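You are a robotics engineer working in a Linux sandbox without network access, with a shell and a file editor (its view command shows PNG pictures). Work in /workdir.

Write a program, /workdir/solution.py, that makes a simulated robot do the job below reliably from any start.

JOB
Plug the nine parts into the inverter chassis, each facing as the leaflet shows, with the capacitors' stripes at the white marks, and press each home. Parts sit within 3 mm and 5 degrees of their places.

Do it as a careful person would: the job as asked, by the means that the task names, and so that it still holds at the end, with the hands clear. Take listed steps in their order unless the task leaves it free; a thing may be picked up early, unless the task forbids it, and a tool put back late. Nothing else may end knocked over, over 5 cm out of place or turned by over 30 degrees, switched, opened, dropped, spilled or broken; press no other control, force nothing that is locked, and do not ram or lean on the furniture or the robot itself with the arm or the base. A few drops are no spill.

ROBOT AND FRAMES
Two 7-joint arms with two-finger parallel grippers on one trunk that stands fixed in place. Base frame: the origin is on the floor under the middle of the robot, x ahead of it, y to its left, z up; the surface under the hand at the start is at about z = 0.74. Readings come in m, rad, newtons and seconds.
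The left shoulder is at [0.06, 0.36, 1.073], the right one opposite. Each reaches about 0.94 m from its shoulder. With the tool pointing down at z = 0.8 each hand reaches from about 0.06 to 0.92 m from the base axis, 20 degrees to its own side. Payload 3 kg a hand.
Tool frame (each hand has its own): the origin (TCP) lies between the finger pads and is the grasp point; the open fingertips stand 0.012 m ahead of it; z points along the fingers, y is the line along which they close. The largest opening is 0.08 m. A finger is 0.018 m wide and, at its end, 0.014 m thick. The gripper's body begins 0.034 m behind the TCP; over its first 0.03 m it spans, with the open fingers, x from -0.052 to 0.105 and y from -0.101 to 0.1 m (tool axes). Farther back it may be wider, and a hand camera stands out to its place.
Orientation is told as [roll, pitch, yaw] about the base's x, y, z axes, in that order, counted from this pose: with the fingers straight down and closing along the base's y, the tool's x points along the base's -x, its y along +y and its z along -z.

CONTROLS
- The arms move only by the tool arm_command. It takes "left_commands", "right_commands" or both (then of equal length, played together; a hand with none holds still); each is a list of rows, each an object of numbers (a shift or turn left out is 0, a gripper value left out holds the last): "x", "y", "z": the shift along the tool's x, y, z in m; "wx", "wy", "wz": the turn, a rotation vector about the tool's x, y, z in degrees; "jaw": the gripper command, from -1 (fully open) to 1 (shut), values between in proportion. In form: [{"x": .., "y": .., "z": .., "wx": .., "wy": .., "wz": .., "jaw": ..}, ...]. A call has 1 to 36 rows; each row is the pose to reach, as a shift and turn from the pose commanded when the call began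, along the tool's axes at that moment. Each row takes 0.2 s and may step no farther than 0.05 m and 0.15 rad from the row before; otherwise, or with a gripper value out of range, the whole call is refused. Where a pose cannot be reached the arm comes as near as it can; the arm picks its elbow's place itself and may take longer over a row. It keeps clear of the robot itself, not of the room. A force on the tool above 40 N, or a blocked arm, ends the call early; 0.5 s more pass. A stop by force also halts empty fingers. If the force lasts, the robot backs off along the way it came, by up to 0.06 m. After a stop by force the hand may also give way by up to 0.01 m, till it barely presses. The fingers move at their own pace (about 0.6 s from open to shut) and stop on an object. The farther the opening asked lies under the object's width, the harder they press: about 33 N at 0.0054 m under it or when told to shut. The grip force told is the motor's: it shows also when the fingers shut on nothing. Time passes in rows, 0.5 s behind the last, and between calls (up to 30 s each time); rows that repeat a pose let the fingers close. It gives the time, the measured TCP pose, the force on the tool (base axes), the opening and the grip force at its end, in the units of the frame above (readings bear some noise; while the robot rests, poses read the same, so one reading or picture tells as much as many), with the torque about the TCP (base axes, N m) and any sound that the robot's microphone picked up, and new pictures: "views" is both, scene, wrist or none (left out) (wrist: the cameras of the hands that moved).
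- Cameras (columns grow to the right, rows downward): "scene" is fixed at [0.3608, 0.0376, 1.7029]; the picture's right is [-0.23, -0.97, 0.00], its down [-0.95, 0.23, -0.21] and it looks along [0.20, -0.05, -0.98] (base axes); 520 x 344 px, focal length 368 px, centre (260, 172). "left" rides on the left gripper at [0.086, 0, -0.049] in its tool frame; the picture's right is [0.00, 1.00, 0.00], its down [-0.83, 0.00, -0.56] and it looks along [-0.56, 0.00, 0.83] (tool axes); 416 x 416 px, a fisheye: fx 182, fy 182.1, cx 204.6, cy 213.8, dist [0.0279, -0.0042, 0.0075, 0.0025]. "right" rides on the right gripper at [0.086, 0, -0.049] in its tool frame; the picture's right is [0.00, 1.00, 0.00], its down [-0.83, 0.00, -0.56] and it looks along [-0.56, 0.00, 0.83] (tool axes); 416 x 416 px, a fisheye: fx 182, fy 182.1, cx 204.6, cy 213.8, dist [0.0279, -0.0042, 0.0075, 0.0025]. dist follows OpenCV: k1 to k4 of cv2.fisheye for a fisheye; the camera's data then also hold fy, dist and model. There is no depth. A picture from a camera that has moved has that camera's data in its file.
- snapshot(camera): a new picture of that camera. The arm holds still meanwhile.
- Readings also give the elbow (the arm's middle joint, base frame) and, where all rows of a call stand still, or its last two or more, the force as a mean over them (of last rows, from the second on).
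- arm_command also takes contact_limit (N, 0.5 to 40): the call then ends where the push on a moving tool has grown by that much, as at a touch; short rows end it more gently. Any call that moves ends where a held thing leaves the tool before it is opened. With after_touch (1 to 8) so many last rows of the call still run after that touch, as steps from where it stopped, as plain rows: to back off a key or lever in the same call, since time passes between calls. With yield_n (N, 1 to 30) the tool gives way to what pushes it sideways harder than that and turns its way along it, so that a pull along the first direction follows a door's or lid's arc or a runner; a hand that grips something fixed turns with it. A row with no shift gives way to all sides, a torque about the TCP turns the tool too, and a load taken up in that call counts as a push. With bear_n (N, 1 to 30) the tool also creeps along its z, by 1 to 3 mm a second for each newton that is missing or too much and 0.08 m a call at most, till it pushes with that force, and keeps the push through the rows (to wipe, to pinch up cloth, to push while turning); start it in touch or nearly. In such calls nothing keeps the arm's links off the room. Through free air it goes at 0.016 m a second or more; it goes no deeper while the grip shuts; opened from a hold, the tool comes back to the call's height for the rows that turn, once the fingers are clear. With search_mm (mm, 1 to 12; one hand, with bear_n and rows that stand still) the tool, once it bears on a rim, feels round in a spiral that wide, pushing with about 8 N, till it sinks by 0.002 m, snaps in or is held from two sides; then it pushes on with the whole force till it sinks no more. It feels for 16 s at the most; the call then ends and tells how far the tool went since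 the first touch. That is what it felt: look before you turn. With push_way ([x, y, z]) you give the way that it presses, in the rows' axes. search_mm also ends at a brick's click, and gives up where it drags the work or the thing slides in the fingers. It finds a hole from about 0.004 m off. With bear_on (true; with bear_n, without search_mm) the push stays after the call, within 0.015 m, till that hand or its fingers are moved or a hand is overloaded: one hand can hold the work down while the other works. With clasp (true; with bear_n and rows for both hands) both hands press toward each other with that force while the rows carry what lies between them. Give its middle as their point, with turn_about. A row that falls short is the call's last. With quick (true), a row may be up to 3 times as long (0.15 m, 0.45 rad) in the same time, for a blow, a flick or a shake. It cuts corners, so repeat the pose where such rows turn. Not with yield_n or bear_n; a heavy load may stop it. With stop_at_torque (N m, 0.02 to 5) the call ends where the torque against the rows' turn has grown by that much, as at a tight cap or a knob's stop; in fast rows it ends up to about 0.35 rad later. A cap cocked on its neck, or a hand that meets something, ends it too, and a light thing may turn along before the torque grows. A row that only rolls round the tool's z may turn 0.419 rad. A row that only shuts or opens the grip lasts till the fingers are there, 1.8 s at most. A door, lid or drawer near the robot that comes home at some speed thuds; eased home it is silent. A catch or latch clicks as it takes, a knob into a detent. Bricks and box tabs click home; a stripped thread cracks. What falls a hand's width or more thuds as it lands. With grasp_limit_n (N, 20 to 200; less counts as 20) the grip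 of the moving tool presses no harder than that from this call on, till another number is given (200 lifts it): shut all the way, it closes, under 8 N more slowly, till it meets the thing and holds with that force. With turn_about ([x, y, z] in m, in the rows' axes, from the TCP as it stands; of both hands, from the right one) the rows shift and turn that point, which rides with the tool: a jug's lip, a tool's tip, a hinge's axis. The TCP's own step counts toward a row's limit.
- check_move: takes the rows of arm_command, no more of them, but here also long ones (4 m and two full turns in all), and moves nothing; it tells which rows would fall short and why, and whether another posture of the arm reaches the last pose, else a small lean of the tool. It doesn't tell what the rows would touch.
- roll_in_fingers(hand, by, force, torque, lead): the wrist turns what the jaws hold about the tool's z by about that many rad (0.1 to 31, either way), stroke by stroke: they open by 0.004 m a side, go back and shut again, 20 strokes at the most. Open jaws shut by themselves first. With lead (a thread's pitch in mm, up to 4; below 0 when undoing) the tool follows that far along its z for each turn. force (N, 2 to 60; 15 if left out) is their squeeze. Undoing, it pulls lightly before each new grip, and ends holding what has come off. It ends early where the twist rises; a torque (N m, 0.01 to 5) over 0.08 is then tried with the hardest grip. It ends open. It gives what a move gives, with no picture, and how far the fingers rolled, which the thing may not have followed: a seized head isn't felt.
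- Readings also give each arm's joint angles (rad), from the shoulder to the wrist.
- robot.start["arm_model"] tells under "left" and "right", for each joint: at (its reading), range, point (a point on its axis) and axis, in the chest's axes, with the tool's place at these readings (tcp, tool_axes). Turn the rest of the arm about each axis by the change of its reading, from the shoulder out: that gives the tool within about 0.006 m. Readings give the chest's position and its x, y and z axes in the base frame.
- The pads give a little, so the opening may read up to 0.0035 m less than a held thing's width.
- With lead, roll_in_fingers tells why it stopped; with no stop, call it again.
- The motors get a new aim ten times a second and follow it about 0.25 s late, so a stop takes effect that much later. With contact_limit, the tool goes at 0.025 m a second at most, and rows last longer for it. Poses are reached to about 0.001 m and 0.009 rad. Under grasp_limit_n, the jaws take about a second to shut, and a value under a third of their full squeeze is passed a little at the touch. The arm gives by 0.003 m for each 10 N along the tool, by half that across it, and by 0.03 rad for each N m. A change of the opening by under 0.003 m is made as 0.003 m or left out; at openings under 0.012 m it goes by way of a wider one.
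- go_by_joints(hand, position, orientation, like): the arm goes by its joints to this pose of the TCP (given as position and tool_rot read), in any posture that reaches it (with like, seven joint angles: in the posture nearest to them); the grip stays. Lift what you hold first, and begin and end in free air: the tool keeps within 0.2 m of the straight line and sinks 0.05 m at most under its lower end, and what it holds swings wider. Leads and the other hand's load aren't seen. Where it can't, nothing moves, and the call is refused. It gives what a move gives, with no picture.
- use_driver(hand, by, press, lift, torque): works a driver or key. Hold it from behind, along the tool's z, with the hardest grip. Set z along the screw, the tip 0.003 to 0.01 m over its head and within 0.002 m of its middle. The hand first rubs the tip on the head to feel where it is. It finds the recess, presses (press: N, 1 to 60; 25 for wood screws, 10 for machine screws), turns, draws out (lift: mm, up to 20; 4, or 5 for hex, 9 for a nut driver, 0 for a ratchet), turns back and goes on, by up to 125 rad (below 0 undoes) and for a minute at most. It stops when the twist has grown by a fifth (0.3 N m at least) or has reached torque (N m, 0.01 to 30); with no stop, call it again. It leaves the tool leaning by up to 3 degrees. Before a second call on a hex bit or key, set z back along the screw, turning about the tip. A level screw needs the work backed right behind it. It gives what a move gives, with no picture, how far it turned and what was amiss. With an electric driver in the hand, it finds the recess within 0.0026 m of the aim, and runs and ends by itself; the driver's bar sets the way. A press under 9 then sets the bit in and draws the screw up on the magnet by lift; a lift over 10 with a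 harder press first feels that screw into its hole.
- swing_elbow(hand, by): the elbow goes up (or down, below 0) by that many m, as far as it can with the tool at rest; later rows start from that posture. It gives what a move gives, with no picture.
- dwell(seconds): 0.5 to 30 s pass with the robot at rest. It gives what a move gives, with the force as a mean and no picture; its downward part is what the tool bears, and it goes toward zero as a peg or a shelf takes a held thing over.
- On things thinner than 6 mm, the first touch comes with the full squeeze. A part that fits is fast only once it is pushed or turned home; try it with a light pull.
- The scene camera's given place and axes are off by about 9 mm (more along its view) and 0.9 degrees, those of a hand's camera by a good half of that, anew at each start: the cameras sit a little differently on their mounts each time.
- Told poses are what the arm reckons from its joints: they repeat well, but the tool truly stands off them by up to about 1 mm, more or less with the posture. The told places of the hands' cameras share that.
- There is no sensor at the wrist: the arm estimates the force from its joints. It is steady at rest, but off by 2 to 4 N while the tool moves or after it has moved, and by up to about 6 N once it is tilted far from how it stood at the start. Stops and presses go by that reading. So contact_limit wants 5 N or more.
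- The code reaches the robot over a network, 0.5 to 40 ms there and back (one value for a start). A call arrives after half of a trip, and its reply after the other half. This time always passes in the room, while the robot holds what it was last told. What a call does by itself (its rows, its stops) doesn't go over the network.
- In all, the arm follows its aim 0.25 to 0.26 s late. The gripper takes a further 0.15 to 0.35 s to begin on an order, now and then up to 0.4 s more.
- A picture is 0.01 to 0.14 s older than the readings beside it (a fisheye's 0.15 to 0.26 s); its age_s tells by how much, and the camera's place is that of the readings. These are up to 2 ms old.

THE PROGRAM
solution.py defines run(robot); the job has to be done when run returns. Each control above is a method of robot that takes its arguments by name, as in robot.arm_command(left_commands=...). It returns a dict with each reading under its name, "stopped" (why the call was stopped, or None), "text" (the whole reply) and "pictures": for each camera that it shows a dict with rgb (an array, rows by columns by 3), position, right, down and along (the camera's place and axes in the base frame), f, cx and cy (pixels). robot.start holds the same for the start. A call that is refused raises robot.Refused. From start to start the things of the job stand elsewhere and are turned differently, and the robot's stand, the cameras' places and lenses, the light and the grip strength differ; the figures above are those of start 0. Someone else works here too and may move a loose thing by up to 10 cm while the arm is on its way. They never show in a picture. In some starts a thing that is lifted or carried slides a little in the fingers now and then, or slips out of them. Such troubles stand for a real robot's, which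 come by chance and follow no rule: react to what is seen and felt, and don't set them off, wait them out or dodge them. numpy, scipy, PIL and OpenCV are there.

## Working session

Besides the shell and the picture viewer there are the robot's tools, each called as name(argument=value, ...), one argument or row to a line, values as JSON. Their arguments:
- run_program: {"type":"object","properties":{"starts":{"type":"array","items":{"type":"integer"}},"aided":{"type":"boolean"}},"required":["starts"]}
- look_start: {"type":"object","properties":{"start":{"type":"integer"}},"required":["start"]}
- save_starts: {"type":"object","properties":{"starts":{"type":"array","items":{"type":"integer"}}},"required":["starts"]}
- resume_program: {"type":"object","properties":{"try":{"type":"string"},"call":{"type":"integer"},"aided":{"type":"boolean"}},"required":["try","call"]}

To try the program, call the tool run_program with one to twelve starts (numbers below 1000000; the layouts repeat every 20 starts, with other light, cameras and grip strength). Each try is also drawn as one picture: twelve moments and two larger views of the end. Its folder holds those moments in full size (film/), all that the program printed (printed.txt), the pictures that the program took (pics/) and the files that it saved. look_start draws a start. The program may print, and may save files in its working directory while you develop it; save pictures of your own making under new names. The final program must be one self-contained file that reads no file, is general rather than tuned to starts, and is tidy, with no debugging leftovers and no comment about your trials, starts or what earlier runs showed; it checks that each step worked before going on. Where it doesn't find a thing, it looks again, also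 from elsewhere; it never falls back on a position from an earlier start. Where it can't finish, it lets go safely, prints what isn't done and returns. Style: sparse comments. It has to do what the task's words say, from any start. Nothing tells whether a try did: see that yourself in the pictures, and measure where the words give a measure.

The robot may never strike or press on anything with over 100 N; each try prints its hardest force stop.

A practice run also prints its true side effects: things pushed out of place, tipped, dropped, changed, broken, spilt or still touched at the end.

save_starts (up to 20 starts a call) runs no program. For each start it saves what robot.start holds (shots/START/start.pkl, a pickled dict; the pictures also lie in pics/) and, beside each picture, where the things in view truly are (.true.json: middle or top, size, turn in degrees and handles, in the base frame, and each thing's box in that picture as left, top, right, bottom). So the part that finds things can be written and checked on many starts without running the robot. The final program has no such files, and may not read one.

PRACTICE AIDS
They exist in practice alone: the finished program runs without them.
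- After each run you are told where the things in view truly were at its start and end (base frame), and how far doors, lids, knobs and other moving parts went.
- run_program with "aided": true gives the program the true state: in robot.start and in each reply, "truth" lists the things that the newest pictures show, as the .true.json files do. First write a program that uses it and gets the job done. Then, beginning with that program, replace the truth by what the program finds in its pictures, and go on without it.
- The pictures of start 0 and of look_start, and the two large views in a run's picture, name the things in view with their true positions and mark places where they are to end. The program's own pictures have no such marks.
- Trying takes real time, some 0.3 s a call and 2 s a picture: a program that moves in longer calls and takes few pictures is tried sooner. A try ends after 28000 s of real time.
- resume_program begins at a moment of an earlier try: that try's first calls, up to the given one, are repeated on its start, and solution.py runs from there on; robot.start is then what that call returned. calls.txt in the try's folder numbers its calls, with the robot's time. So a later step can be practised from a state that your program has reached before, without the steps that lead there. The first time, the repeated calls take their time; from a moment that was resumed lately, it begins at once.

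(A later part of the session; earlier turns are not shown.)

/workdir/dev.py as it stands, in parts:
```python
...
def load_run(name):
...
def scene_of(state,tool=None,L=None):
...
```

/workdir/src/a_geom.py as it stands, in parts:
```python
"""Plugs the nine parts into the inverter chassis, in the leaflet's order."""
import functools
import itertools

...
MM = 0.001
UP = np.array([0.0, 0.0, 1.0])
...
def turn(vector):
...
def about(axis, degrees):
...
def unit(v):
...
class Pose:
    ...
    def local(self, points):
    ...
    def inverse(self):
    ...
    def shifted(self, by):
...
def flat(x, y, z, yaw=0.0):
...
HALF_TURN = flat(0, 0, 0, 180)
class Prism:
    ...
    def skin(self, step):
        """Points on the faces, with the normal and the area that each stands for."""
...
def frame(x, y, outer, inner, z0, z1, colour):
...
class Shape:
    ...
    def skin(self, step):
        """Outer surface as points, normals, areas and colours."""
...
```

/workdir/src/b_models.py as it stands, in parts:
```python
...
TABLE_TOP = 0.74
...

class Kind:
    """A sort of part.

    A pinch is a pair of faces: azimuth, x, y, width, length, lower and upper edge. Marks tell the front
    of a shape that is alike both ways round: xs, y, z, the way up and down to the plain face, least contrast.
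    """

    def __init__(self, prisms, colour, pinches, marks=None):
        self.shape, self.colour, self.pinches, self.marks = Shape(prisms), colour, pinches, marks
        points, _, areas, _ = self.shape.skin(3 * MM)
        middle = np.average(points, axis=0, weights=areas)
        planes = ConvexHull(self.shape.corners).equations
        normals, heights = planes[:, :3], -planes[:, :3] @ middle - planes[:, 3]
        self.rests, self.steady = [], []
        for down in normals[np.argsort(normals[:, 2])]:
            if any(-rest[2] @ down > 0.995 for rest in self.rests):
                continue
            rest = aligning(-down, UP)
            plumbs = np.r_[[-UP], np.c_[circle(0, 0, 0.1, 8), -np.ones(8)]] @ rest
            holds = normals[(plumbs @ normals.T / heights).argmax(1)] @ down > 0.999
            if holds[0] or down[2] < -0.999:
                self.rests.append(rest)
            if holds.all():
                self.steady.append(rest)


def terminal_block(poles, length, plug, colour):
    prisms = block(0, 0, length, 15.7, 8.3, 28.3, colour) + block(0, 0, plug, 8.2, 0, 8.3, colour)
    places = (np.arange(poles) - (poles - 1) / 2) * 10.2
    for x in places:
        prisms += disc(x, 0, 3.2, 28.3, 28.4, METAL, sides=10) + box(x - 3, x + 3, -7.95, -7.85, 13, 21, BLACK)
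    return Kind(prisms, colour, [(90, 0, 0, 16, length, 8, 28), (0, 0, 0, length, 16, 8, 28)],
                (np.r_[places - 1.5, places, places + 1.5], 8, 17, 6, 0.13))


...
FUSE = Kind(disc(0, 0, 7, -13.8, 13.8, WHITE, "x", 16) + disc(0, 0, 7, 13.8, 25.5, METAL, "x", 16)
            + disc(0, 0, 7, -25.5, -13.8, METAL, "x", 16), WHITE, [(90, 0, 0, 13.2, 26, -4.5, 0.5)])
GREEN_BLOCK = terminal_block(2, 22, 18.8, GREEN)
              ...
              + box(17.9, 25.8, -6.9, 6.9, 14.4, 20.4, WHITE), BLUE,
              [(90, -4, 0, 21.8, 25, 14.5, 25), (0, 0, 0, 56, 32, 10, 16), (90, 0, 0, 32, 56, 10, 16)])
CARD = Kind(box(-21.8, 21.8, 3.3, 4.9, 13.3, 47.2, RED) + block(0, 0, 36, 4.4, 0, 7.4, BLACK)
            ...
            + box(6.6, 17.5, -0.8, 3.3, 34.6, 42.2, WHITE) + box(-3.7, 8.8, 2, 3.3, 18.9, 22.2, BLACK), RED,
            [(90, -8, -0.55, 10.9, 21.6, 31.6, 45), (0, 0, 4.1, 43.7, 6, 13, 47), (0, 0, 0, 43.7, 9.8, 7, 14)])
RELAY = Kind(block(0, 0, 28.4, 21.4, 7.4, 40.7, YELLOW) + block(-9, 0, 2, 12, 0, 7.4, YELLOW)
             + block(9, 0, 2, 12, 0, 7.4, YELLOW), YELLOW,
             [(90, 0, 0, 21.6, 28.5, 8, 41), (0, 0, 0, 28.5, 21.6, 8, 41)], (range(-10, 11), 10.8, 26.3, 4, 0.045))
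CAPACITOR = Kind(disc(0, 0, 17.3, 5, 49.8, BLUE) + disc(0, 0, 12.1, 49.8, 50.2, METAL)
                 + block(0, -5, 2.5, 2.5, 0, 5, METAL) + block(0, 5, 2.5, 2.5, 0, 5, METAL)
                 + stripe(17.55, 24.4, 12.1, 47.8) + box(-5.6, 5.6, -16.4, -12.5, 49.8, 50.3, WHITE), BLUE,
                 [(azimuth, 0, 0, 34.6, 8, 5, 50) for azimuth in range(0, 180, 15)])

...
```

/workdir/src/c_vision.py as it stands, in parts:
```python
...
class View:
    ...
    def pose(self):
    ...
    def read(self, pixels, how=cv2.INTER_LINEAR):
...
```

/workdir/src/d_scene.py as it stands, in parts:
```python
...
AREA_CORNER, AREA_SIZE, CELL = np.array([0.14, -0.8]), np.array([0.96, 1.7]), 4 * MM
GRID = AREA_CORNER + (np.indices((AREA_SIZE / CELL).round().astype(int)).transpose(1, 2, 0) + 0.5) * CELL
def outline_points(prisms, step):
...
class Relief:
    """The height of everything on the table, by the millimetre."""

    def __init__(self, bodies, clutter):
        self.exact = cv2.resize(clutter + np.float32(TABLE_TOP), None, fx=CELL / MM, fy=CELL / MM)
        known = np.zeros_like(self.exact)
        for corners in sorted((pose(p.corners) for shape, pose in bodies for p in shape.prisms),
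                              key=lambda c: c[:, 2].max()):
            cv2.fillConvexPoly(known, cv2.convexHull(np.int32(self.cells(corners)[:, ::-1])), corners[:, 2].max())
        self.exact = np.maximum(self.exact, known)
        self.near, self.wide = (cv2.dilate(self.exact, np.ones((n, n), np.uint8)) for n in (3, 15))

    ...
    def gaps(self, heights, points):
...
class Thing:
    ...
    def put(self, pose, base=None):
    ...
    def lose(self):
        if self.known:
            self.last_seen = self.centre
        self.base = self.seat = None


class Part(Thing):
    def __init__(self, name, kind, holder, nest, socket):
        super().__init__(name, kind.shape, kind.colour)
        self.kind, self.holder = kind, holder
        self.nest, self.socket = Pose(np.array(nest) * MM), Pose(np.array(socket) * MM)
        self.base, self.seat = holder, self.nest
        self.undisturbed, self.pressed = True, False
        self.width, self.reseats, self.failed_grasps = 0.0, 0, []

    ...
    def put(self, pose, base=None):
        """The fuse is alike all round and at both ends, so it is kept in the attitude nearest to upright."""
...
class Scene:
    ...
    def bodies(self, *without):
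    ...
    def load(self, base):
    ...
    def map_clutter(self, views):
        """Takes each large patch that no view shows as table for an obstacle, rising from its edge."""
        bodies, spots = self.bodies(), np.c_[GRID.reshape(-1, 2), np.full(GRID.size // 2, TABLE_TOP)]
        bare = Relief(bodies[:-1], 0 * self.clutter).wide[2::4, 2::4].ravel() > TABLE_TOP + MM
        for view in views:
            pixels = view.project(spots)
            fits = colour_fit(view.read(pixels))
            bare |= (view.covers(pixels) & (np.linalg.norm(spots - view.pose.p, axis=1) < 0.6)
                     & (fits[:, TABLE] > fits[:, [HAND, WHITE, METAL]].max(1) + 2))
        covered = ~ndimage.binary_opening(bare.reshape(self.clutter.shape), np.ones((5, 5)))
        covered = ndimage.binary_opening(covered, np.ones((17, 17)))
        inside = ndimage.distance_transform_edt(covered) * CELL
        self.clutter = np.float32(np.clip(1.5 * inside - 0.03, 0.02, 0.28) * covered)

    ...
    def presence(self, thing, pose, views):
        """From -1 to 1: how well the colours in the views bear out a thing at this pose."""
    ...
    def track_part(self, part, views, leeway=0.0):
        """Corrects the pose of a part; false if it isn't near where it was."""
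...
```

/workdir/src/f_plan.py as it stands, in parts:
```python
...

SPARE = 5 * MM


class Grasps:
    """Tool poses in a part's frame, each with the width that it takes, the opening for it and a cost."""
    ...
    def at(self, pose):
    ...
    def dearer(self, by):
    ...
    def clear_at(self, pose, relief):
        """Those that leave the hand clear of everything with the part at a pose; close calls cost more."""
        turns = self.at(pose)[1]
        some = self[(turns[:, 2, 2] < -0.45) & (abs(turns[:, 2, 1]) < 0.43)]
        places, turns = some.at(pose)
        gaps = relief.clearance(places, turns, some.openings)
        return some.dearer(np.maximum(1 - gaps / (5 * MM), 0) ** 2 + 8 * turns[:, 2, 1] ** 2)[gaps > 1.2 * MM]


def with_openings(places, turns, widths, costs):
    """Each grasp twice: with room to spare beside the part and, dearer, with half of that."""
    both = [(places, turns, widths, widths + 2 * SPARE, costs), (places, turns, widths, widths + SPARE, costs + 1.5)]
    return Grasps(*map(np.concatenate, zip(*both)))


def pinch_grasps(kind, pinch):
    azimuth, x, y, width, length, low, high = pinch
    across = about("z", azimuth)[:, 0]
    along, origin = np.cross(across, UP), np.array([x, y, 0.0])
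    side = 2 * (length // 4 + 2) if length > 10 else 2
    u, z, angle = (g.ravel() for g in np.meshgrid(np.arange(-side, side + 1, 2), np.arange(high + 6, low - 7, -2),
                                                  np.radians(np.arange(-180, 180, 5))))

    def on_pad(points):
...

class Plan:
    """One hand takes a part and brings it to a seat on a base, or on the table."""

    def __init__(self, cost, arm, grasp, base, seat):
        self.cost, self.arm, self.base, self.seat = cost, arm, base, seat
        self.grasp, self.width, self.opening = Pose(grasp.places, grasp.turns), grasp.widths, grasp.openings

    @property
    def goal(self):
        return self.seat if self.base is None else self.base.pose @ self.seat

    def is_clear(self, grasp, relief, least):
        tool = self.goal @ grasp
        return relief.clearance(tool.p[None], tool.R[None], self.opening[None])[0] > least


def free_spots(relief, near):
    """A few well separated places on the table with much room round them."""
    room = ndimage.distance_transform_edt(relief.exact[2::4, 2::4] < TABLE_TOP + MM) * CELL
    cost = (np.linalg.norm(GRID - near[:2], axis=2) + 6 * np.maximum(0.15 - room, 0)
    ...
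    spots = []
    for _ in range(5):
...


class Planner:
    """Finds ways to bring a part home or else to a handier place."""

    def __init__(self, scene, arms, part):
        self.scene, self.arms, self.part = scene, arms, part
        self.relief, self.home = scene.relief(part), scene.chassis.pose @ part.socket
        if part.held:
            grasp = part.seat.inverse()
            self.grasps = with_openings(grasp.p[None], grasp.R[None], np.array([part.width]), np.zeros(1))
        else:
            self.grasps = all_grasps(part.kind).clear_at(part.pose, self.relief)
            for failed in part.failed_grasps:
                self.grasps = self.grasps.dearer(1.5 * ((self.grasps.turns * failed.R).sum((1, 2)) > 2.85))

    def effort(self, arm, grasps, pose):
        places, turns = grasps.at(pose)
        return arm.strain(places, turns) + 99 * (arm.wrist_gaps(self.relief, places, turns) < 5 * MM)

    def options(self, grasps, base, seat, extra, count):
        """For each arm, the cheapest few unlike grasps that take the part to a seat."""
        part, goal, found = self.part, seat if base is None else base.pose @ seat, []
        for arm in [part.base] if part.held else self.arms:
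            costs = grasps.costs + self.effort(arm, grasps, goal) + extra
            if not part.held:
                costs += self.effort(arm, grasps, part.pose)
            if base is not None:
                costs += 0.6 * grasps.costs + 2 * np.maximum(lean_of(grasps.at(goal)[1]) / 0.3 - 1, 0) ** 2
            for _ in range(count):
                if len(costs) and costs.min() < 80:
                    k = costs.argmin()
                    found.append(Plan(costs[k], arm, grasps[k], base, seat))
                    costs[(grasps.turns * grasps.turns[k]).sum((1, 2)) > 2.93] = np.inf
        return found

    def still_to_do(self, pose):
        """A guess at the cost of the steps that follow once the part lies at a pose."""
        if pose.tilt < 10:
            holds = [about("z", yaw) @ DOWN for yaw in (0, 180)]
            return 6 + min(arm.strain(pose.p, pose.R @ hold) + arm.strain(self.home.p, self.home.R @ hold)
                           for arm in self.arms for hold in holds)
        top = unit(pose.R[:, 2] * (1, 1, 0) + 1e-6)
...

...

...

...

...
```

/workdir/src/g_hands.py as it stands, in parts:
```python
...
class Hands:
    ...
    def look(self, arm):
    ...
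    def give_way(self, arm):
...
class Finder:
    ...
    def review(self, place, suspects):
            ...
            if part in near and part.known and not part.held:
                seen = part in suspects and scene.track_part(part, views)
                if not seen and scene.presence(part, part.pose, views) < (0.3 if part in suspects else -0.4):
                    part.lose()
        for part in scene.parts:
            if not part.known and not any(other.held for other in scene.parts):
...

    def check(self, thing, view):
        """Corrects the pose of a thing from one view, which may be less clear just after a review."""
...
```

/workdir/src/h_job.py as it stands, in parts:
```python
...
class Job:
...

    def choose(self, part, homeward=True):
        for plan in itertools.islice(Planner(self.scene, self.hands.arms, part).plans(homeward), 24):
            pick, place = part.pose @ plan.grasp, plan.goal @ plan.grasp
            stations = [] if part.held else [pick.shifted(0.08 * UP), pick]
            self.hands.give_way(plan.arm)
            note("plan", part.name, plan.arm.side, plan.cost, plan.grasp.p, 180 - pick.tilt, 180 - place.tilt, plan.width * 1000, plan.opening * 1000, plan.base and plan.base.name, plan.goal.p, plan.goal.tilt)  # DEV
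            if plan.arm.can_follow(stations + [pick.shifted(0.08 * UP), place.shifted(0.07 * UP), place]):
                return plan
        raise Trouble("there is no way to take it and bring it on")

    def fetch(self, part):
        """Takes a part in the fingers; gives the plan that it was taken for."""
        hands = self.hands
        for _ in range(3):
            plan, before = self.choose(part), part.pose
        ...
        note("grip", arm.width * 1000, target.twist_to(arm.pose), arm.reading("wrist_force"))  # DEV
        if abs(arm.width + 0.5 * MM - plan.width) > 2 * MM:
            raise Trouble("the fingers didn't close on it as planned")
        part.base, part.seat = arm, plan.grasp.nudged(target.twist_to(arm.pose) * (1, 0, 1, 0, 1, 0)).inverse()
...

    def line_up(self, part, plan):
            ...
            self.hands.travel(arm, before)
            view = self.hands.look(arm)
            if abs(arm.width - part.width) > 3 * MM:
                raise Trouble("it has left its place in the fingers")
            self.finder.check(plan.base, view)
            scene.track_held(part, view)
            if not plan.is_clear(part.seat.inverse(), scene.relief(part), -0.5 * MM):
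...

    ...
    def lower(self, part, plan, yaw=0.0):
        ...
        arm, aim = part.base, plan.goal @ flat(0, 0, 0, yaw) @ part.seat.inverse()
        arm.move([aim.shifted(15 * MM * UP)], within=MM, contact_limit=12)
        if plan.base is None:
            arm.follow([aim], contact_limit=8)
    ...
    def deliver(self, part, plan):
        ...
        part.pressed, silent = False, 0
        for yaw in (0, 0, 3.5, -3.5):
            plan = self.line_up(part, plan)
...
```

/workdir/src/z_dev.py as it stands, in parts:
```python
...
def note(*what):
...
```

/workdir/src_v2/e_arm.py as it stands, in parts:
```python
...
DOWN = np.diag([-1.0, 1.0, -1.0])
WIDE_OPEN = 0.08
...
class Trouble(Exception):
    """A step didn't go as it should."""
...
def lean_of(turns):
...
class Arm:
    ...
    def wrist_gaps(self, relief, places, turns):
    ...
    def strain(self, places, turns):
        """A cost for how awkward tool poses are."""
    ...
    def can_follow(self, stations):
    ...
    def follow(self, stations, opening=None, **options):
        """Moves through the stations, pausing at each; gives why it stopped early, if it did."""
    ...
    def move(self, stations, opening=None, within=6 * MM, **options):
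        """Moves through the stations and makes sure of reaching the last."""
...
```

View /workdir/v/a.png

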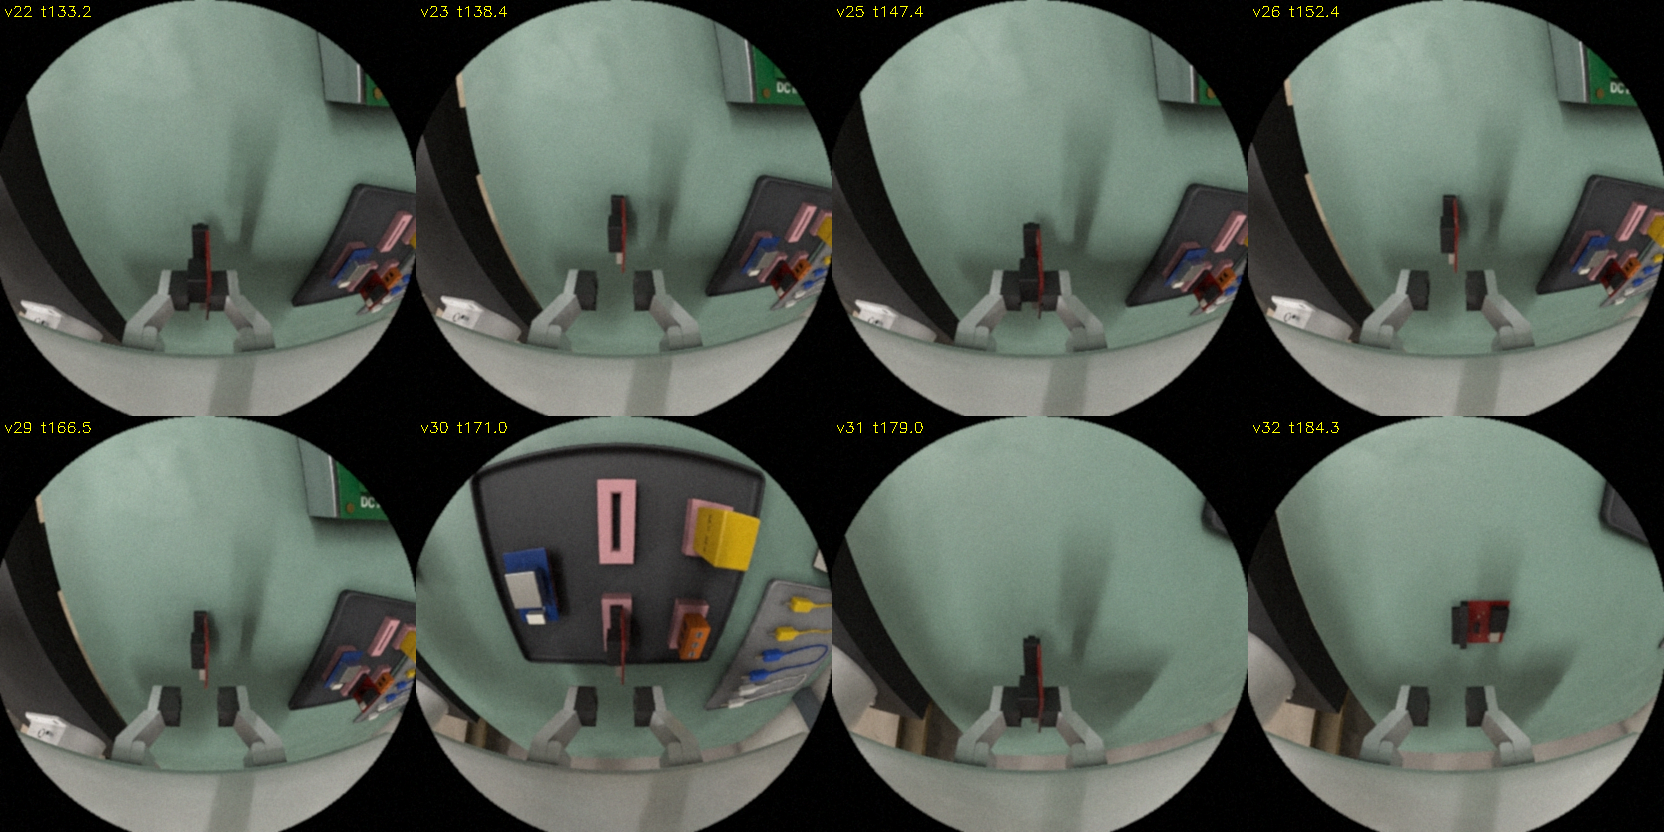

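```bash
cd /workdir && cp -r src src_v3
python3 - <<'EOF'
import re
p='/workdir/src/b_models.py'; s=open(p).read()
s=s.replace('''class Kind:
    """A sort of part.

    A pinch is a pair of faces: azimuth, x, y, width, length, lower and upper edge. Marks tell the front
    of a shape that is alike both ways round: xs, y, z, the way up and down to the plain face, least contrast.
    """
''','''def pinches(axes, x0, x1, y0, y1, z0, z1, azimuth=0):
    """A box that can be gripped along each of these axes, as its frame with y across the fingers and its size."""
    frames = {"x": about("z", -90), "y": np.eye(3), "z": about("x", 90)}
    low, high = np.array([x0, y0, z0]), np.array([x1, y1, z1])
    return [(Pose((low + high) / 2 * MM, about("z", azimuth) @ frames[axis]), abs((high - low) @ frames[axis]).round(2))
            for axis in axes]


class Kind:
    """A sort of part.

    Marks tell the front of a shape that is alike both ways round: their xs, y and z, the way up and down
    to the plain face, and their least contrast.
    """
''')
s=s.replace('def __init__(self, prisms, colour, pinches, marks=None):\n        self.shape, self.colour, self.pinches, self.marks = Shape(prisms), colour, pinches, marks',
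 'def __init__(self, prisms, colour, holds, marks=None):\n        self.shape, self.colour, self.holds, self.marks = Shape(prisms), colour, holds, marks')
s=s.replace('''            holds = normals[(plumbs @ normals.T / heights).argmax(1)] @ down > 0.999
            if holds[0] or down[2] < -0.999:
                self.rests.append(rest)
            if holds.all():''','''            stays = normals[(plumbs @ normals.T / heights).argmax(1)] @ down > 0.999
            if stays[0] or down[2] < -0.999:
                self.rests.append(rest)
            if stays.all():''')
s=s.replace('[(90, 0, 0, 16, length, 8, 28), (0, 0, 0, length, 16, 8, 28)]','pinches("yx", -length / 2, length / 2, -8, 8, 8, 28)')
s=s.replace('[(90, 0, 0, 13.2, 26, -4.5, 0.5)]','pinches("y", -13, 13, -6.6, 6.6, -4.5, 0.5)')
s=s.replace('[(90, -4, 0, 21.8, 25, 14.5, 25), (0, 0, 0, 56, 32, 10, 16), (90, 0, 0, 32, 56, 10, 16)]','pinches("y", -16.5, 8.5, -10.9, 10.9, 14.5, 25) + pinches("xy", -28, 28, -16, 16, 10, 16)')
s=s.replace('[(90, -8, -0.55, 10.9, 21.6, 31.6, 45), (0, 0, 4.1, 43.7, 6, 13, 47), (0, 0, 0, 43.7, 9.8, 7, 14)]',
 'pinches("y", -18.8, 2.8, -6, 4.9, 31.6, 45) + pinches("x", -21.8, 21.8, 1.1, 7.1, 13, 47)\n            + pinches("x", -21.8, 21.8, -4.9, 4.9, 7, 14) + pinches("z", -18, 2.8, -5, 2.2, 0, 45)')
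s=s.replace('[(90, 0, 0, 21.6, 28.5, 8, 41), (0, 0, 0, 28.5, 21.6, 8, 41)]','pinches("yx", -14.25, 14.25, -10.8, 10.8, 8, 41)')
s=s.replace('[(azimuth, 0, 0, 34.6, 8, 5, 50) for azimuth in range(0, 180, 15)]','[pinches("y", -4, 4, -17.3, 17.3, 5, 50, azimuth)[0] for azimuth in range(0, 180, 15)]')
open(p,'w').write(s)

p='/workdir/src/f_plan.py'; s=open(p).read()
a=s.index('def pinch_grasps'); b=s.index('class Plan:')
s=s[:a]+'''def pinch_grasps(kind, frame, size):
    length, width, height = size
    side = 2 if kind is CAPACITOR else 2 * (length // 4 + 3)
    u, v, angle = (g.ravel() for g in np.meshgrid(
        np.arange(-side, side + 1, 2), np.arange(height / 2 + 8, -height / 2 - 9, -2), np.radians(range(-180, 180, 5))))

    def on_pad(points):
        du, dv = np.float32(points[:, 0] - u[:, None]), np.float32(points[:, 1] - v[:, None])
        sin, cos = np.float32(np.sin(angle)[:, None]), np.float32(np.cos(angle)[:, None])
        return abs(du * cos + dv * sin), du * sin - dv * cos

    face = ((np.indices((12, 12)).reshape(2, -1).T + 0.5) / 12 - 0.5) * (length, height)
    touch = np.clip(9.5 - np.abs(on_pad(face)), 0, 1).prod(0)
    full = min(length, 18) * min(height, 18)
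    cover = np.minimum(touch.mean(1) * length * height / full, 1)
    lever = touch @ face[:, 0] / (touch.sum(1) + 1e-6) + frame.p @ frame.R[:, 0] / MM
    costs = 2.5 * (1 - cover) ** 2 + 25 * np.maximum(0.3 - cover, 0) + 1 - full / 324 + (lever / 7) ** 2 + (u / 20) ** 2

    points = frame.local(outline_points(kind.shape.prisms, 4 * MM))[:, [0, 2, 1]] / MM
    hull, proud = points[ConvexHull(points[:, :2]).vertices], points[abs(points[:, 2]) > width / 2 + 1.5]
    sideways, ahead = on_pad(proud)
    good = (cover > 0.12) & (costs < 7) & (on_pad(hull)[1] > -32).all(1) & ((sideways > 12) | (ahead > 10.5)).all(1)

    turns = turn(np.outer(np.pi - angle[good], (0, 1, 0)))
    places = frame((np.c_[u, 0 * u, v][good] - 3 * turns[..., 2]) * MM)
    return places, frame.R @ turns, np.full(len(places), width * MM), costs[good]


@functools.lru_cache(None)
def firm_grasps(kind):
    return variants(*map(np.concatenate, zip(*(pinch_grasps(kind, *hold) for hold in kind.holds))))


def rough_grasps(shape, pose):
    """Upright grasps on whatever of a body sticks up between two roughly opposite spots."""
    points, found = pose(np.r_[shape.skin(2 * MM)[0], outline_points(shape.prisms, MM)]), []
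    centre = pose(shape.centre)
    for yaw, x in itertools.product(range(0, 180, 10), np.arange(-24, 25, 4) * MM):
        R = about("z", yaw) @ DOWN
        q = (points - centre) @ R - (x, 0, 0)
        for tip in q[:, 2].min() + np.arange(4, 21, 2) * MM:
            held, near = (q[(abs(q[:, 0]) < 9 * MM + extra) & (q[:, 2] < tip + extra)] for extra in (-MM, 1.5 * MM))
            if len(held) > 20:
                a, b = (held[sign * held[:, 1] > (sign * held[:, 1]).max() - 0.7 * MM].mean(0) for sign in (-1, 1))
                width = b[1] - a[1]
                slope, skew = (np.ptp(near[:, 1]) - np.ptp(held[:, 1])) / (5 * MM), np.linalg.norm((b - a)[::2])
                if 8 * MM < width < WIDE_OPEN - 2 * SPARE and slope < 0.5 and skew < 0.35 * width:
                    found.append((pose.local(centre + R @ (x, (a[1] + b[1]) / 2, tip - 12 * MM)), pose.R.T @ R, width,
                                  8 + 6 * slope + 8 * skew / width + abs(x) / (6 * MM) + 8 * MM / (tip - q[:, 2].min())))
    return variants(*map(np.array, zip(*found)))


'''+s[b:]
s=s.replace('''def with_openings(places, turns, widths, costs):
    """Each grasp twice: with room to spare beside the part and, dearer, with half of that."""
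    both = [(places, turns, widths, widths + 2 * SPARE, costs), (places, turns, widths, widths + SPARE, costs + 1.5)]
    return Grasps(*map(np.concatenate, zip(*both)))
''','''def variants(places, turns, widths, costs, flips=((1, 1, 1), (-1, -1, 1))):
    """Each grasp either way round, with room to spare beside the part and, dearer, with half of that."""
    return Grasps(*map(np.concatenate, zip(*(
        (places, turns * flip, widths, widths + spare, costs + extra)
        for spare, extra in ((2 * SPARE, 0), (SPARE, 1.5)) for flip in flips))))
''')
open(p,'w').write(s)
EOF
cat p1.py
```

```text
exec(open('/workdir/dev.py').read())
class FakeRobot: start=pickle.load(open('/workdir/shots/0/start.pkl','rb'))
ARMS=[Arm(FakeRobot,s) for s in('left','right')]
def show(part,pl):
    pick,place=part.pose@pl.grasp,pl.goal@pl.grasp
    return f"{pl.arm.side} cost {pl.cost:.1f} g{np.round(pl.grasp.p*1000,1)} lean {180-pick.tilt:.0f}/{180-place.tilt:.0f} w{pl.width*1000:.1f}/{pl.opening*1000:.1f} -> {pl.base and pl.base.name} tilt {pl.goal.tilt:.0f}"
if __name__=='__main__':
    for k in (FUSE,GREEN_BLOCK,MODULE,CARD,RELAY,CAPACITOR):
        t=time.time(); g=all_grasps(k); print(len(g),round(time.time()-t,1),'rests',[round(Pose(R=r).tilt) for r in k.rests],'steady',[round(Pose(R=r).tilt) for r in k.steady])
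    for r in sys.argv[1:]:
        L=load_run(r); lines=open(L['dir']+'/notes.txt').read().splitlines()
        k=[int(l.split()[1][1:]) for l in lines if ' plan fuse' in l][0]+1
        sc=scene_of(L['views'][k]['state'],L['views'][k]['tool'],L); print(r)
        for part in sc.parts:
            for step in range(4):
                t=time.time(); pl=next(Planner(sc,ARMS,part).plans(),None)
                print('  ',part.name,pl and show(part,pl),round(time.time()-t,1))
                if pl is None: break
                part.put(pl.goal,pl.base)
                if pl.base is sc.chassis: break
```

```bash
cd /workdir && python3 - <<'EOF'
p='/workdir/src/f_plan.py'; s=open(p).read()
a=s.index('def rough_grasps'); b=s.index('class Plan:')
s=s[:a]+'''def rough_grasps(shape, pose):
    """Upright grasps on whatever of a body sticks up, dearer where it slopes or the touching spots are askew."""
    points, found = pose(np.r_[shape.skin(2 * MM)[0], outline_points(shape.prisms, MM)]), []
    centre = pose(shape.centre)
    for yaw, x in itertools.product(range(0, 180, 10), range(-24, 25, 4)):
        R = about("z", yaw) @ DOWN
        q = (points - centre) @ R / MM - (x, 0, 0)
        for depth in range(4, 21, 2):
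            tip = q[:, 2].min() + depth
            held, near = (q[(abs(q[:, 0]) < 9 + extra) & (q[:, 2] < tip + extra)] for extra in (-1, 1.5))
            if len(held) > 20 and np.ptp(held[:, 1]) > 6:
                a, b = held[held[:, 1] < held[:, 1].min() + 0.7].mean(0), held[held[:, 1] > held[:, 1].max() - 0.7].mean(0)
                width = np.ptp(near[:, 1])
                slope, skew = (width - np.ptp(held[:, 1])) / 5, np.linalg.norm((b - a)[::2]) / width
                place = centre + R @ (x, near[:, 1].min() + width / 2, tip - 12) * MM
                cost = 20 * slope ** 2 + 40 * skew ** 2 + abs(x) / 6 + 16 / depth
                found.append((pose.local(place), pose.R.T @ R, width * MM, cost))
    return variants(*map(np.array, zip(*found)))


'''+s[b:]
s=s.replace('''        self.grasp, self.width, self.opening = Pose(grasp.places, grasp.turns), grasp.widths, grasp.openings

''','''        self.grasp, self.width, self.opening = Pose(grasp.places, grasp.turns), grasp.widths, grasp.openings
        self.stage, self.rough = (base, *seat.R[2].round(1)), False

''')
a=s.index('class Planner:')
s=s[:a]+'''class Planner:
    """Finds ways to bring a part home or else to a handier place."""

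    def __init__(self, scene, arms, part):
        self.scene, self.arms, self.part = scene, [part.base] if part.held else arms, part
        self.relief, self.home = scene.relief(part), scene.chassis.pose @ part.socket
        self.out_of_reach = []
        if part.held:
            grasp = part.seat.inverse()
            self.grasps = variants(grasp.p[None], grasp.R[None], np.array([part.width]), np.zeros(1), flips=[1])
        else:
            self.grasps = self.usable(firm_grasps(part.kind))

    def usable(self, grasps):
        grasps = grasps.clear_at(self.part.pose, self.relief)
        for failed in self.part.failed_grasps:
            grasps = grasps.dearer(1.5 * ((grasps.turns * failed.R).sum((1, 2)) > 2.85))
        return grasps

    def effort(self, arm, grasps, pose):
        places, turns = grasps.at(pose)
        barred = arm.wrist_gaps(self.relief, places, turns) < 5 * MM
        for other, tool in self.out_of_reach:
            if other is arm:
                barred |= (np.linalg.norm(places - tool.p, axis=1) < 0.05) & ((turns * tool.R).sum((1, 2)) > 2.93)
        return arm.strain(places, turns) + 99 * barred

    def picks(self, arm, grasps):
        """The grasps, with the arm's effort in taking the part added to their costs."""
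        return grasps if self.part.held else grasps.dearer(self.effort(arm, grasps, self.part.pose))

    def option(self, arm, picks, base, seat, extra):
        """The cheapest plan, if there is any, that takes the part to a seat; seats tried before cost more."""
        costs = picks.costs + self.effort(arm, picks, seat if base is None else base.pose @ seat)
        if not (costs < 60).any():
            return []
        plan = Plan(costs.min() + extra, arm, picks[costs.argmin()], base, seat)
        plan.cost += 6 * self.part.stages[plan.stage]
        return [plan]

    def still_to_do(self, pose):
        """A guess at the cost of the steps that follow once the part lies at a pose."""
        if pose.tilt < 10:
            holds = [about("z", yaw) @ DOWN for yaw in (0, 180)]
            return 6 + min(arm.strain(pose.p, pose.R @ hold) + arm.strain(self.home.p, self.home.R @ hold)
                           for arm in self.both for hold in holds)
        top = unit(pose.R[:, 2] * (1, 1, 0) + 1e-6)
        hold = about("z", np.degrees(np.arctan2(top[1], top[0]))) @ about("y", min(50, pose.tilt / 2)) @ DOWN
        return 10 + pose.tilt / 8 + min(arm.strain(pose.p, hold) for arm in self.both)

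    def to_slot(self, base, seat, extra):
        """Pressing a part in wants a good hold and an upright hand."""
        goal = base.pose @ seat
        some = self.grasps.clear_at(goal, self.relief)
        some = some.dearer(0.6 * some.costs + 2 * np.maximum(lean_of(some.at(goal)[1]) / 0.3 - 1, 0) ** 2)
        return sum((self.option(arm, self.picks(arm, some), base, seat, extra) for arm in self.arms), [])

    def to_nest(self):
        part, relief, found = self.part, self.relief, []
        if part.holder.known and (part.held or np.linalg.norm(part.pose.p - part.holder.pose(part.nest.p)) > 5 * MM):
            for seat in (part.nest, part.nest @ HALF_TURN):
                nest = part.holder.pose @ seat
                if relief.gaps(relief.exact, nest(part.shape.skin(4 * MM)[0])) > -10 * MM:
                    found += self.to_slot(part.holder, seat, self.still_to_do(nest) + 2)
        return found

    def to_table(self, grasps, rest, risk):
        part, found = self.part, []
        middle, depth = rest @ part.shape.centre * (1, 1, 0), (part.shape.corners @ rest[2]).min()
        lying = Pose(-middle - depth * UP, rest)
        grasps = grasps.clear_at(flat(*self.spots[0]) @ lying, BARE_TABLE)
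        for arm in self.arms if len(grasps) else []:
            picks = self.picks(arm, grasps)
            picks = picks[np.argsort(picks.costs + 4 * lean_of(picks.at(lying)[1]) ** 2)[:200]]
            for (k, spot), yaw in itertools.product(enumerate(self.spots), range(0, 360, 30)):
                seat = flat(*spot, yaw) @ lying
                found += self.option(arm, picks, None, seat, self.still_to_do(seat) + risk + 0.2 * k)
        return found

    @functools.cached_property
    def spots(self):
        """A few well separated places on the table with much room round them."""
        room = ndimage.distance_transform_edt(self.relief.exact[2::4, 2::4] < TABLE_TOP + MM) * CELL
        cost = (np.linalg.norm(GRID - (self.part.pose.p + self.home.p)[:2] / 2, axis=2)
                + 6 * np.maximum(0.15 - room, 0) + 5 * np.maximum(0.36 - GRID[..., 0], 0))
        spots = []
        for _ in range(5):
            spots.append(np.r_[GRID.reshape(-1, 2)[cost.argmin()], TABLE_TOP])
            cost[np.linalg.norm(GRID - spots[-1][:2], axis=2) < 0.12] = np.inf
        return spots

    def cheapest(self, plans):
        ranked = sorted(plans, key=lambda plan: plan.cost)
        return next((plan for plan in ranked if plan.is_clear(plan.grasp, self.relief, MM)), None)

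    def best(self, homeward):
        """The easy way home, else the best detour, else any way to get the part out into the open, else None."""
        part = self.part
        plans = self.to_slot(self.scene.chassis, part.socket, 0) if homeward else []
        if all(plan.cost > 10 for plan in plans):
            plans += self.to_nest() + self.to_table(self.grasps, np.eye(3), 5)
            plans += sum((self.to_table(self.grasps, rest, 0) for rest in part.kind.steady), [])
        plan = self.cheapest(plans)
        if plan is None:
            plans = self.to_table(self.grasps, part.pose.R, 0)
            if not part.held:
                plans += self.to_table(self.usable(rough_grasps(part.shape, part.pose)), part.pose.R, 2)
            plan = self.cheapest(plans)
            if plan:
                plan.rough = True
        return plan
'''
a=s.index('def free_spots'); b=s.index('class Planner:')
s=s[:a]+s[b:]
s=s.replace('self.scene, self.arms, self.part = scene, [part.base] if part.held else arms, part','self.scene, self.part, self.both = scene, part, arms\n        self.arms = [part.base] if part.held else arms')
s=s.replace('SPARE = 5 * MM\n','SPARE = 5 * MM\nBARE_TABLE = Relief([])\n')
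s=s.replace("        some = self[(turns[:, 2, 2] < -0.45) & (abs(turns[:, 2, 1]) < 0.43)]","        some = self[(turns[:, 2, 2] < -0.45) & (abs(turns[:, 2, 1]) < 0.43) & (self.openings < WIDE_OPEN)]")
open(p,'w').write(s)

p='/workdir/src/d_scene.py'; s=open(p).read()
s=s.replace('''    def __init__(self, bodies, clutter):
        self.exact = cv2.resize(clutter + np.float32(TABLE_TOP), None,''','''    def __init__(self, bodies, clutter=0.0):
        self.exact = cv2.resize(np.full(GRID.shape[:2], TABLE_TOP + clutter, np.float32), None,''')
s=s.replace('Relief(bodies[:-1], 0 * self.clutter)','Relief(bodies[:-1])')
s=s.replace('''            self.last_seen = self.centre
''','''            self.last_seen, self.ruled_out = self.centre, []
''')
s=s.replace('self.width, self.reseats, self.failed_grasps = 0.0, 0, []','self.width, self.reseats, self.failed_grasps, self.stages = 0.0, 0, [], collections.Counter()')
open(p,'w').write(s)

p='/workdir/src/a_geom.py'; s=open(p).read()
s=s.replace('import functools\n','import collections\nimport functools\n')
open(p,'w').write(s)

p='/workdir/src/h_job.py'; s=open(p).read()
a=s.index('    def choose('); b=s.index('    def fetch(')
s=s[:a]+'''    def choose(self, part, homeward=True):
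        """The best plan that an arm can follow."""
        planner = Planner(self.scene, self.hands.arms, part)
        for plan in itertools.islice(iter(lambda: planner.best(homeward), None), 16):
            arm, pick, place = plan.arm, part.pose @ plan.grasp, plan.goal @ plan.grasp
            stations = [] if part.held else [pick.shifted(0.08 * UP), pick]
            self.hands.give_way(arm)
            note("plan", part.name, plan.arm.side, plan.cost, plan.grasp.p, 180 - pick.tilt, 180 - place.tilt, plan.width * 1000, plan.opening * 1000, plan.base and plan.base.name, plan.goal.p, plan.goal.R[2].round(1), "ROUGH" * plan.rough)  # DEV
            if arm.can_follow(stations + [pick.shifted(0.08 * UP), place.shifted(0.07 * UP), place]):
                return plan
            planner.out_of_reach.append((arm, place if part.held or arm.can_follow(stations) else pick))
        raise Trouble("there is no way to take it and bring it on")

'''+s[b:]
s=s.replace('''        if abs(arm.width + 0.5 * MM - plan.width) > 2 * MM:
''','''        if not -(plan.width / 2 if plan.rough else 2.5 * MM) < arm.width - plan.width < 1.5 * MM:
''')
s=s.replace('''        arm.move([aim.shifted(15 * MM * UP)], within=MM, contact_limit=12)
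''','''        part.stages[plan.stage] += plan.base is not self.scene.chassis
        arm.move([aim.shifted(15 * MM * UP)], within=MM, contact_limit=12)
''')
s=s.replace('''        view = self.hands.look(arm)
        self.finder.check(plan.base, view)
        self.finder.check(part, view)

''','''        if plan.rough:
            raise Trouble("it has been laid aside and may have settled any way")
        view = self.hands.look(arm)
        self.finder.check(plan.base, view)
        self.finder.check(part, view)

''')
s=s.replace('for yaw in (0, 0, 3.5, -3.5):','for yaw in (0, 0, 3.5, -3.5) if plan.base is self.scene.chassis else (0, 0):')
open(p,'w').write(s)

p='/workdir/src/g_hands.py'; s=open(p).read()
s=s.replace('''                seen = part in suspects and scene.track_part(part, views)
                if not seen and scene.presence(part, part.pose, views) < (0.3 if part in suspects else -0.4):
                    part.lose()
''','''                if part not in suspects:
                    trusted = scene.presence(part, part.pose, views) > -0.4
                else:
                    trusted = (part.undisturbed or part.pressed) and (
                        scene.track_part(part, views) or scene.presence(part, part.pose, views) > 0.3)
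                if not trusted:
                    part.lose()
''')
open(p,'w').write(s)
EOF
cat > p2.py <<'EOF'
# p2.py RUN:part ... plan chains from the end state
exec(open('/workdir/dev.py').read())
class FakeRobot: start=pickle.load(open('/workdir/shots/0/start.pkl','rb'))
ARMS=[Arm(FakeRobot,s) for s in('left','right')]
def show(part,pl):
    pick,place=part.pose@pl.grasp,pl.goal@pl.grasp
    return f"{pl.arm.side} cost {pl.cost:.1f} g{np.round(pl.grasp.p*1000,1)} lean {180-pick.tilt:.0f}/{180-place.tilt:.0f} w{pl.width*1000:.1f}/{pl.opening*1000:.1f} -> {pl.base and pl.base.name} up {pl.goal.R[2].round(1)} {'ROUGH'*pl.rough}"
def chain(sc,part):
    for step in range(5):
        t=time.time(); pl=Planner(sc,ARMS,part).best(True)
        print('  ',part.name,pl and show(part,pl),round(time.time()-t,1))
        if pl is None or pl.rough: break
        part.put(pl.goal,pl.base); part.stages[pl.stage]+=1
        if pl.base is sc.chassis: break
if __name__=='__main__':
  for a in sys.argv[1:]:
    r,*name=a.split(':'); L=load_run(r); print(a)
    if name:
        sc=scene_of(L['state'],(np.zeros(3),np.eye(3)),L); part=sc.T[[n for n in sc.T if name[0] in n][0]]
        print('   lies',part.pose.R[2].round(2),part.centre.round(3),part.base and part.base.name); chain(sc,part)
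    else:
        lines=open(L['dir']+'/notes.txt').read().splitlines()
        k=[int(l.split()[1][1:]) for l in lines if ' plan fuse' in l][0]+1
        sc=scene_of(L['views'][k]['state'],L['views'][k]['tool'],L)
        for part in sc.parts: chain(sc,part)
EOF
sed -i 's/all_grasps/firm_grasps/' stuck.py
OMP_NUM_THREADS=1 python3 p2.py 015_start40 015_start42 017_start61:relay "017_start63:second driver" 017_start63:relay "017_start66:first driver" "017_start68:first driver" "017_start72:first driver" "017_start74:first driver" "017_start67:second driver" "017_start72:second driver" 017_start74:green
```

```text
015_start40
   fuse left cost 3.1 g[-0.   0.   9.5] lean 0/0 w13.2/23.2 -> chassis up [ 0. -0.  1.]  0.7
   green terminal block left cost 1.1 g[-0.  0. 25.] lean 0/0 w16.0/26.0 -> chassis up [ 0. -0.  1.]  2.4
   orange terminal block right cost 1.4 g[ 2.  0. 25.] lean 0/0 w16.0/26.0 -> chassis up [ 0. -0.  1.]  2.7
   control module right cost 2.0 g[-0.  0. 28.] lean 0/0 w21.8/31.8 -> chassis up [ 0. -0.  1.]  2.0
   first driver card right cost 2.6 g[-2.  -0.5 42. ] lean 0/0 w10.9/20.9 -> chassis up [ 0. -0.  1.]  2.3
   second driver card right cost 2.5 g[-2.  -0.5 42. ] lean 0/0 w10.9/20.9 -> chassis up [ 0. -0.  1.]  2.8
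   relay right cost 1.3 g[-0.  0. 34.] lean 0/0 w21.6/31.6 -> chassis up [ 0. -0.  1.]  4.0
   first capacitor left cost 2.1 g[-0. -0. 43.] lean 0/0 w34.6/44.6 -> chassis up [ 0. -0.  1.]  4.6
   second capacitor left cost 2.1 g[-0. -0. 43.] lean 0/0 w34.6/44.6 -> chassis up [ 0. -0.  1.]  4.9
015_start42
   fuse left cost 3.2 g[-0.   0.   9.5] lean 0/0 w13.2/23.2 -> chassis up [ 0. -0.  1.]  0.6
   green terminal block left cost 15.6 g[ 0.  -8.6 29.5] lean 31/60 w22.0/32.0 -> None up [0. 0. 1.]  1.6
   green terminal block left cost 1.2 g[-0.  0. 25.] lean 0/0 w16.0/26.0 -> chassis up [ 0. -0.  1.]  2.5
   orange terminal block right cost 1.5 g[ 2.  0. 25.] lean 0/0 w16.0/26.0 -> chassis up [ 0. -0.  1.]  2.3
   control module right cost 2.1 g[-0.  0. 28.] lean 1/0 w21.8/31.8 -> chassis up [ 0. -0.  1.]  1.7
   first driver card right cost 2.6 g[-2.  -0.5 42. ] lean 0/0 w10.9/20.9 -> chassis up [ 0. -0.  1.]  2.2
   second driver card right cost 2.6 g[-2.  -0.5 42. ] lean 0/0 w10.9/20.9 -> chassis up [ 0. -0.  1.]  2.7
   relay right cost 1.4 g[-0.  0. 34.] lean 0/0 w21.6/31.6 -> chassis up [ 0. -0.  1.]  3.2
   first capacitor left cost 2.3 g[-0.2 -0.2 43. ] lean 5/5 w34.6/44.6 -> chassis up [ 0. -0.  1.]  4.3
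   second capacitor left cost 2.4 g[-1.1 -2.  43. ] lean 5/5 w34.6/44.6 -> chassis up [ 0. -0.  1.]  4.7
017_start61:relay
   lies [-0.68  0.6  -0.42] [0.663 0.157 0.806] chassis
   relay left cost 35.0 g[-20.8   1.3  23.6] lean 0/0 w39.9/49.9 -> None up [-0.7  0.6 -0.4] ROUGH 0.5
017_start63:second driver
   lies [-0.02 -1.    0.09] [ 0.636 -0.061  0.792] chassis
   second driver card right cost 27.1 g[ -3.9 -12.   22.5] lean 6/5 w45.0/55.0 -> None up [ 0. -1.  0.]  1.6
   second driver card right cost 32.7 g[ -3.9 -12.   22.5] lean 5/5 w45.0/55.0 -> None up [ 0. -1.  0.]  1.5
   second driver card right cost 34.3 g[ -5.1 -13.6  22.5] lean 30/60 w45.0/55.0 -> None up [-1.  0.  0.]  1.5
   second driver card right cost 9.9 g[-7.5 -0.5 43.6] lean 60/30 w10.9/20.9 -> chassis up [-0. -0.  1.]  0.7
017_start63:relay
   lies [ 0.03 -1.   -0.07] [ 0.727 -0.202  0.764] module tray
   relay right cost 22.0 g[ 0.  -6.6 28.5] lean 34/60 w28.5/38.5 -> None up [0. 0. 1.]  2.9
   relay right cost 1.3 g[ 0.3  0.  26. ] lean 5/5 w21.6/31.6 -> chassis up [-0. -0.  1.]  4.1
017_start66:first driver
   lies [ 0.   -1.    0.02] [0.433 0.069 0.746] None
   first driver card left cost 26.8 g[  0. -11.  14.] lean 1/0 w43.6/53.6 -> None up [ 0. -1.  0.]  1.4
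   first driver card left cost 32.7 g[  0. -11.   6.] lean 0/0 w43.6/53.6 -> None up [ 0. -1.  0.]  1.5
   first driver card right cost 33.7 g[ -5.1 -13.6  22.5] lean 30/60 w45.0/55.0 -> None up [-1.  0.  0.]  1.5
   first driver card left cost 9.9 g[-7.5 -0.5 45.6] lean 60/30 w10.9/20.9 -> chassis up [-0.  0.  1.]  0.7
017_start68:first driver
   lies [-0.13 -0.99 -0.1 ] [ 0.554 -0.306  0.755] module tray
   first driver card right cost 27.7 g[ -3.9 -14.   22.5] lean 6/5 w45.0/55.0 -> None up [ 0. -1.  0.]  1.4
   first driver card right cost 32.7 g[ -3.9 -12.   22.5] lean 5/5 w45.0/55.0 -> None up [ 0. -1.  0.]  1.4
   first driver card right cost 38.7 g[ -3.9 -12.   22.5] lean 5/5 w45.0/55.0 -> None up [ 0. -1.  0.]  1.4
   first driver card right cost 44.7 g[ -3.9 -12.   22.5] lean 5/5 w45.0/55.0 -> None up [ 0. -1.  0.]  1.3
   first driver card right cost 50.7 g[ -3.9 -12.   22.5] lean 5/5 w45.0/55.0 -> None up [ 0. -1.  0.]  1.6
017_start72:first driver
   lies [ 0.02 -0.97 -0.23] [ 0.599 -0.041  0.757] module tray
   first driver card right cost 27.2 g[  0.  -11.   11.7] lean 8/5 w43.6/53.6 -> None up [ 0. -1.  0.]  1.5
   first driver card right cost 32.6 g[ -3.6 -12.   22.5] lean 0/0 w45.0/55.0 -> None up [ 0. -1.  0.]  1.4
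   first driver card left cost 38.3 g[ -9.9 -14.9  22.5] lean 50/40 w45.0/55.0 -> None up [-1.  0.  0.]  1.5
   first driver card left cost 20.6 g[-8.3 -0.5 30.9] lean 40/50 w10.9/20.9 -> None up [0. 0. 1.]  1.6
   first driver card left cost 2.4 g[-2.  -0.5 42. ] lean 0/0 w10.9/20.9 -> chassis up [ 0. -0.  1.]  2.8
017_start74:first driver
   lies [ 0.02 -0.98 -0.2 ] [ 0.663 -0.237  0.757] module tray
   first driver card right cost 27.4 g[  0.  -11.   13.7] lean 6/5 w43.6/53.6 -> None up [ 0. -1.  0.]  1.6
   first driver card right cost 32.7 g[  0. -11.  14.] lean 0/0 w43.6/53.6 -> None up [ 0. -1.  0.]  1.5
   first driver card right cost 33.6 g[ -5.1 -13.6  22.5] lean 30/60 w45.0/55.0 -> None up [-1.  0.  0.]  1.6
   first driver card right cost 10.6 g[-5.5 -0.5 41.6] lean 60/30 w10.9/20.9 -> chassis up [-0.  0.  1.]  2.0
017_start67:second driver
   lies [ 0.25 -0.96  0.07] [ 0.639 -0.106  0.757] module tray
   second driver card right cost 28.5 g[  4.1 -12.   22.5] lean 20/5 w45.0/55.0 -> None up [ 0. -1.  0.]  1.4
   second driver card left cost 32.5 g[  0. -11.   6.] lean 0/0 w43.6/53.6 -> None up [ 0. -1.  0.]  1.5
   second driver card right cost 37.1 g[ -9.9 -14.9  22.5] lean 50/40 w45.0/55.0 -> None up [-1.  0.  0.]  1.5
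   second driver card left cost 18.7 g[-7.5 -0.5 33.6] lean 60/30 w10.9/20.9 -> chassis up [0. 0. 1.]  2.0
017_start72:second driver
   lies [ 0.01 -1.    0.02] [0.61  0.018 0.746] None
   second driver card right cost 28.2 g[ -9.6 -12.   22.5] lean 1/0 w45.0/55.0 -> None up [ 0. -1.  0.]  1.3
   second driver card right cost 32.6 g[ -3.6 -12.   22.5] lean 0/0 w45.0/55.0 -> None up [ 0. -1.  0.]  1.5
   second driver card left cost 38.3 g[ -9.9 -14.9  22.5] lean 50/40 w45.0/55.0 -> None up [-1.  0.  0.]  1.6
   second driver card left cost 20.7 g[-8.3 -0.5 30.9] lean 40/50 w10.9/20.9 -> None up [0. 0. 1.]  1.7
   second driver card left cost 2.4 g[-2.  -0.5 42. ] lean 0/0 w10.9/20.9 -> chassis up [ 0. -0.  1.]  2.7
017_start74:green
   lies [ 0.   -0.98 -0.18] [ 0.528 -0.077  0.791] chassis
   green terminal block right cost 32.0 g[  0.4 -10.8  12.8] lean 0/0 w36.2/46.2 -> None up [ 0.  -1.  -0.2] ROUGH 1.4
```

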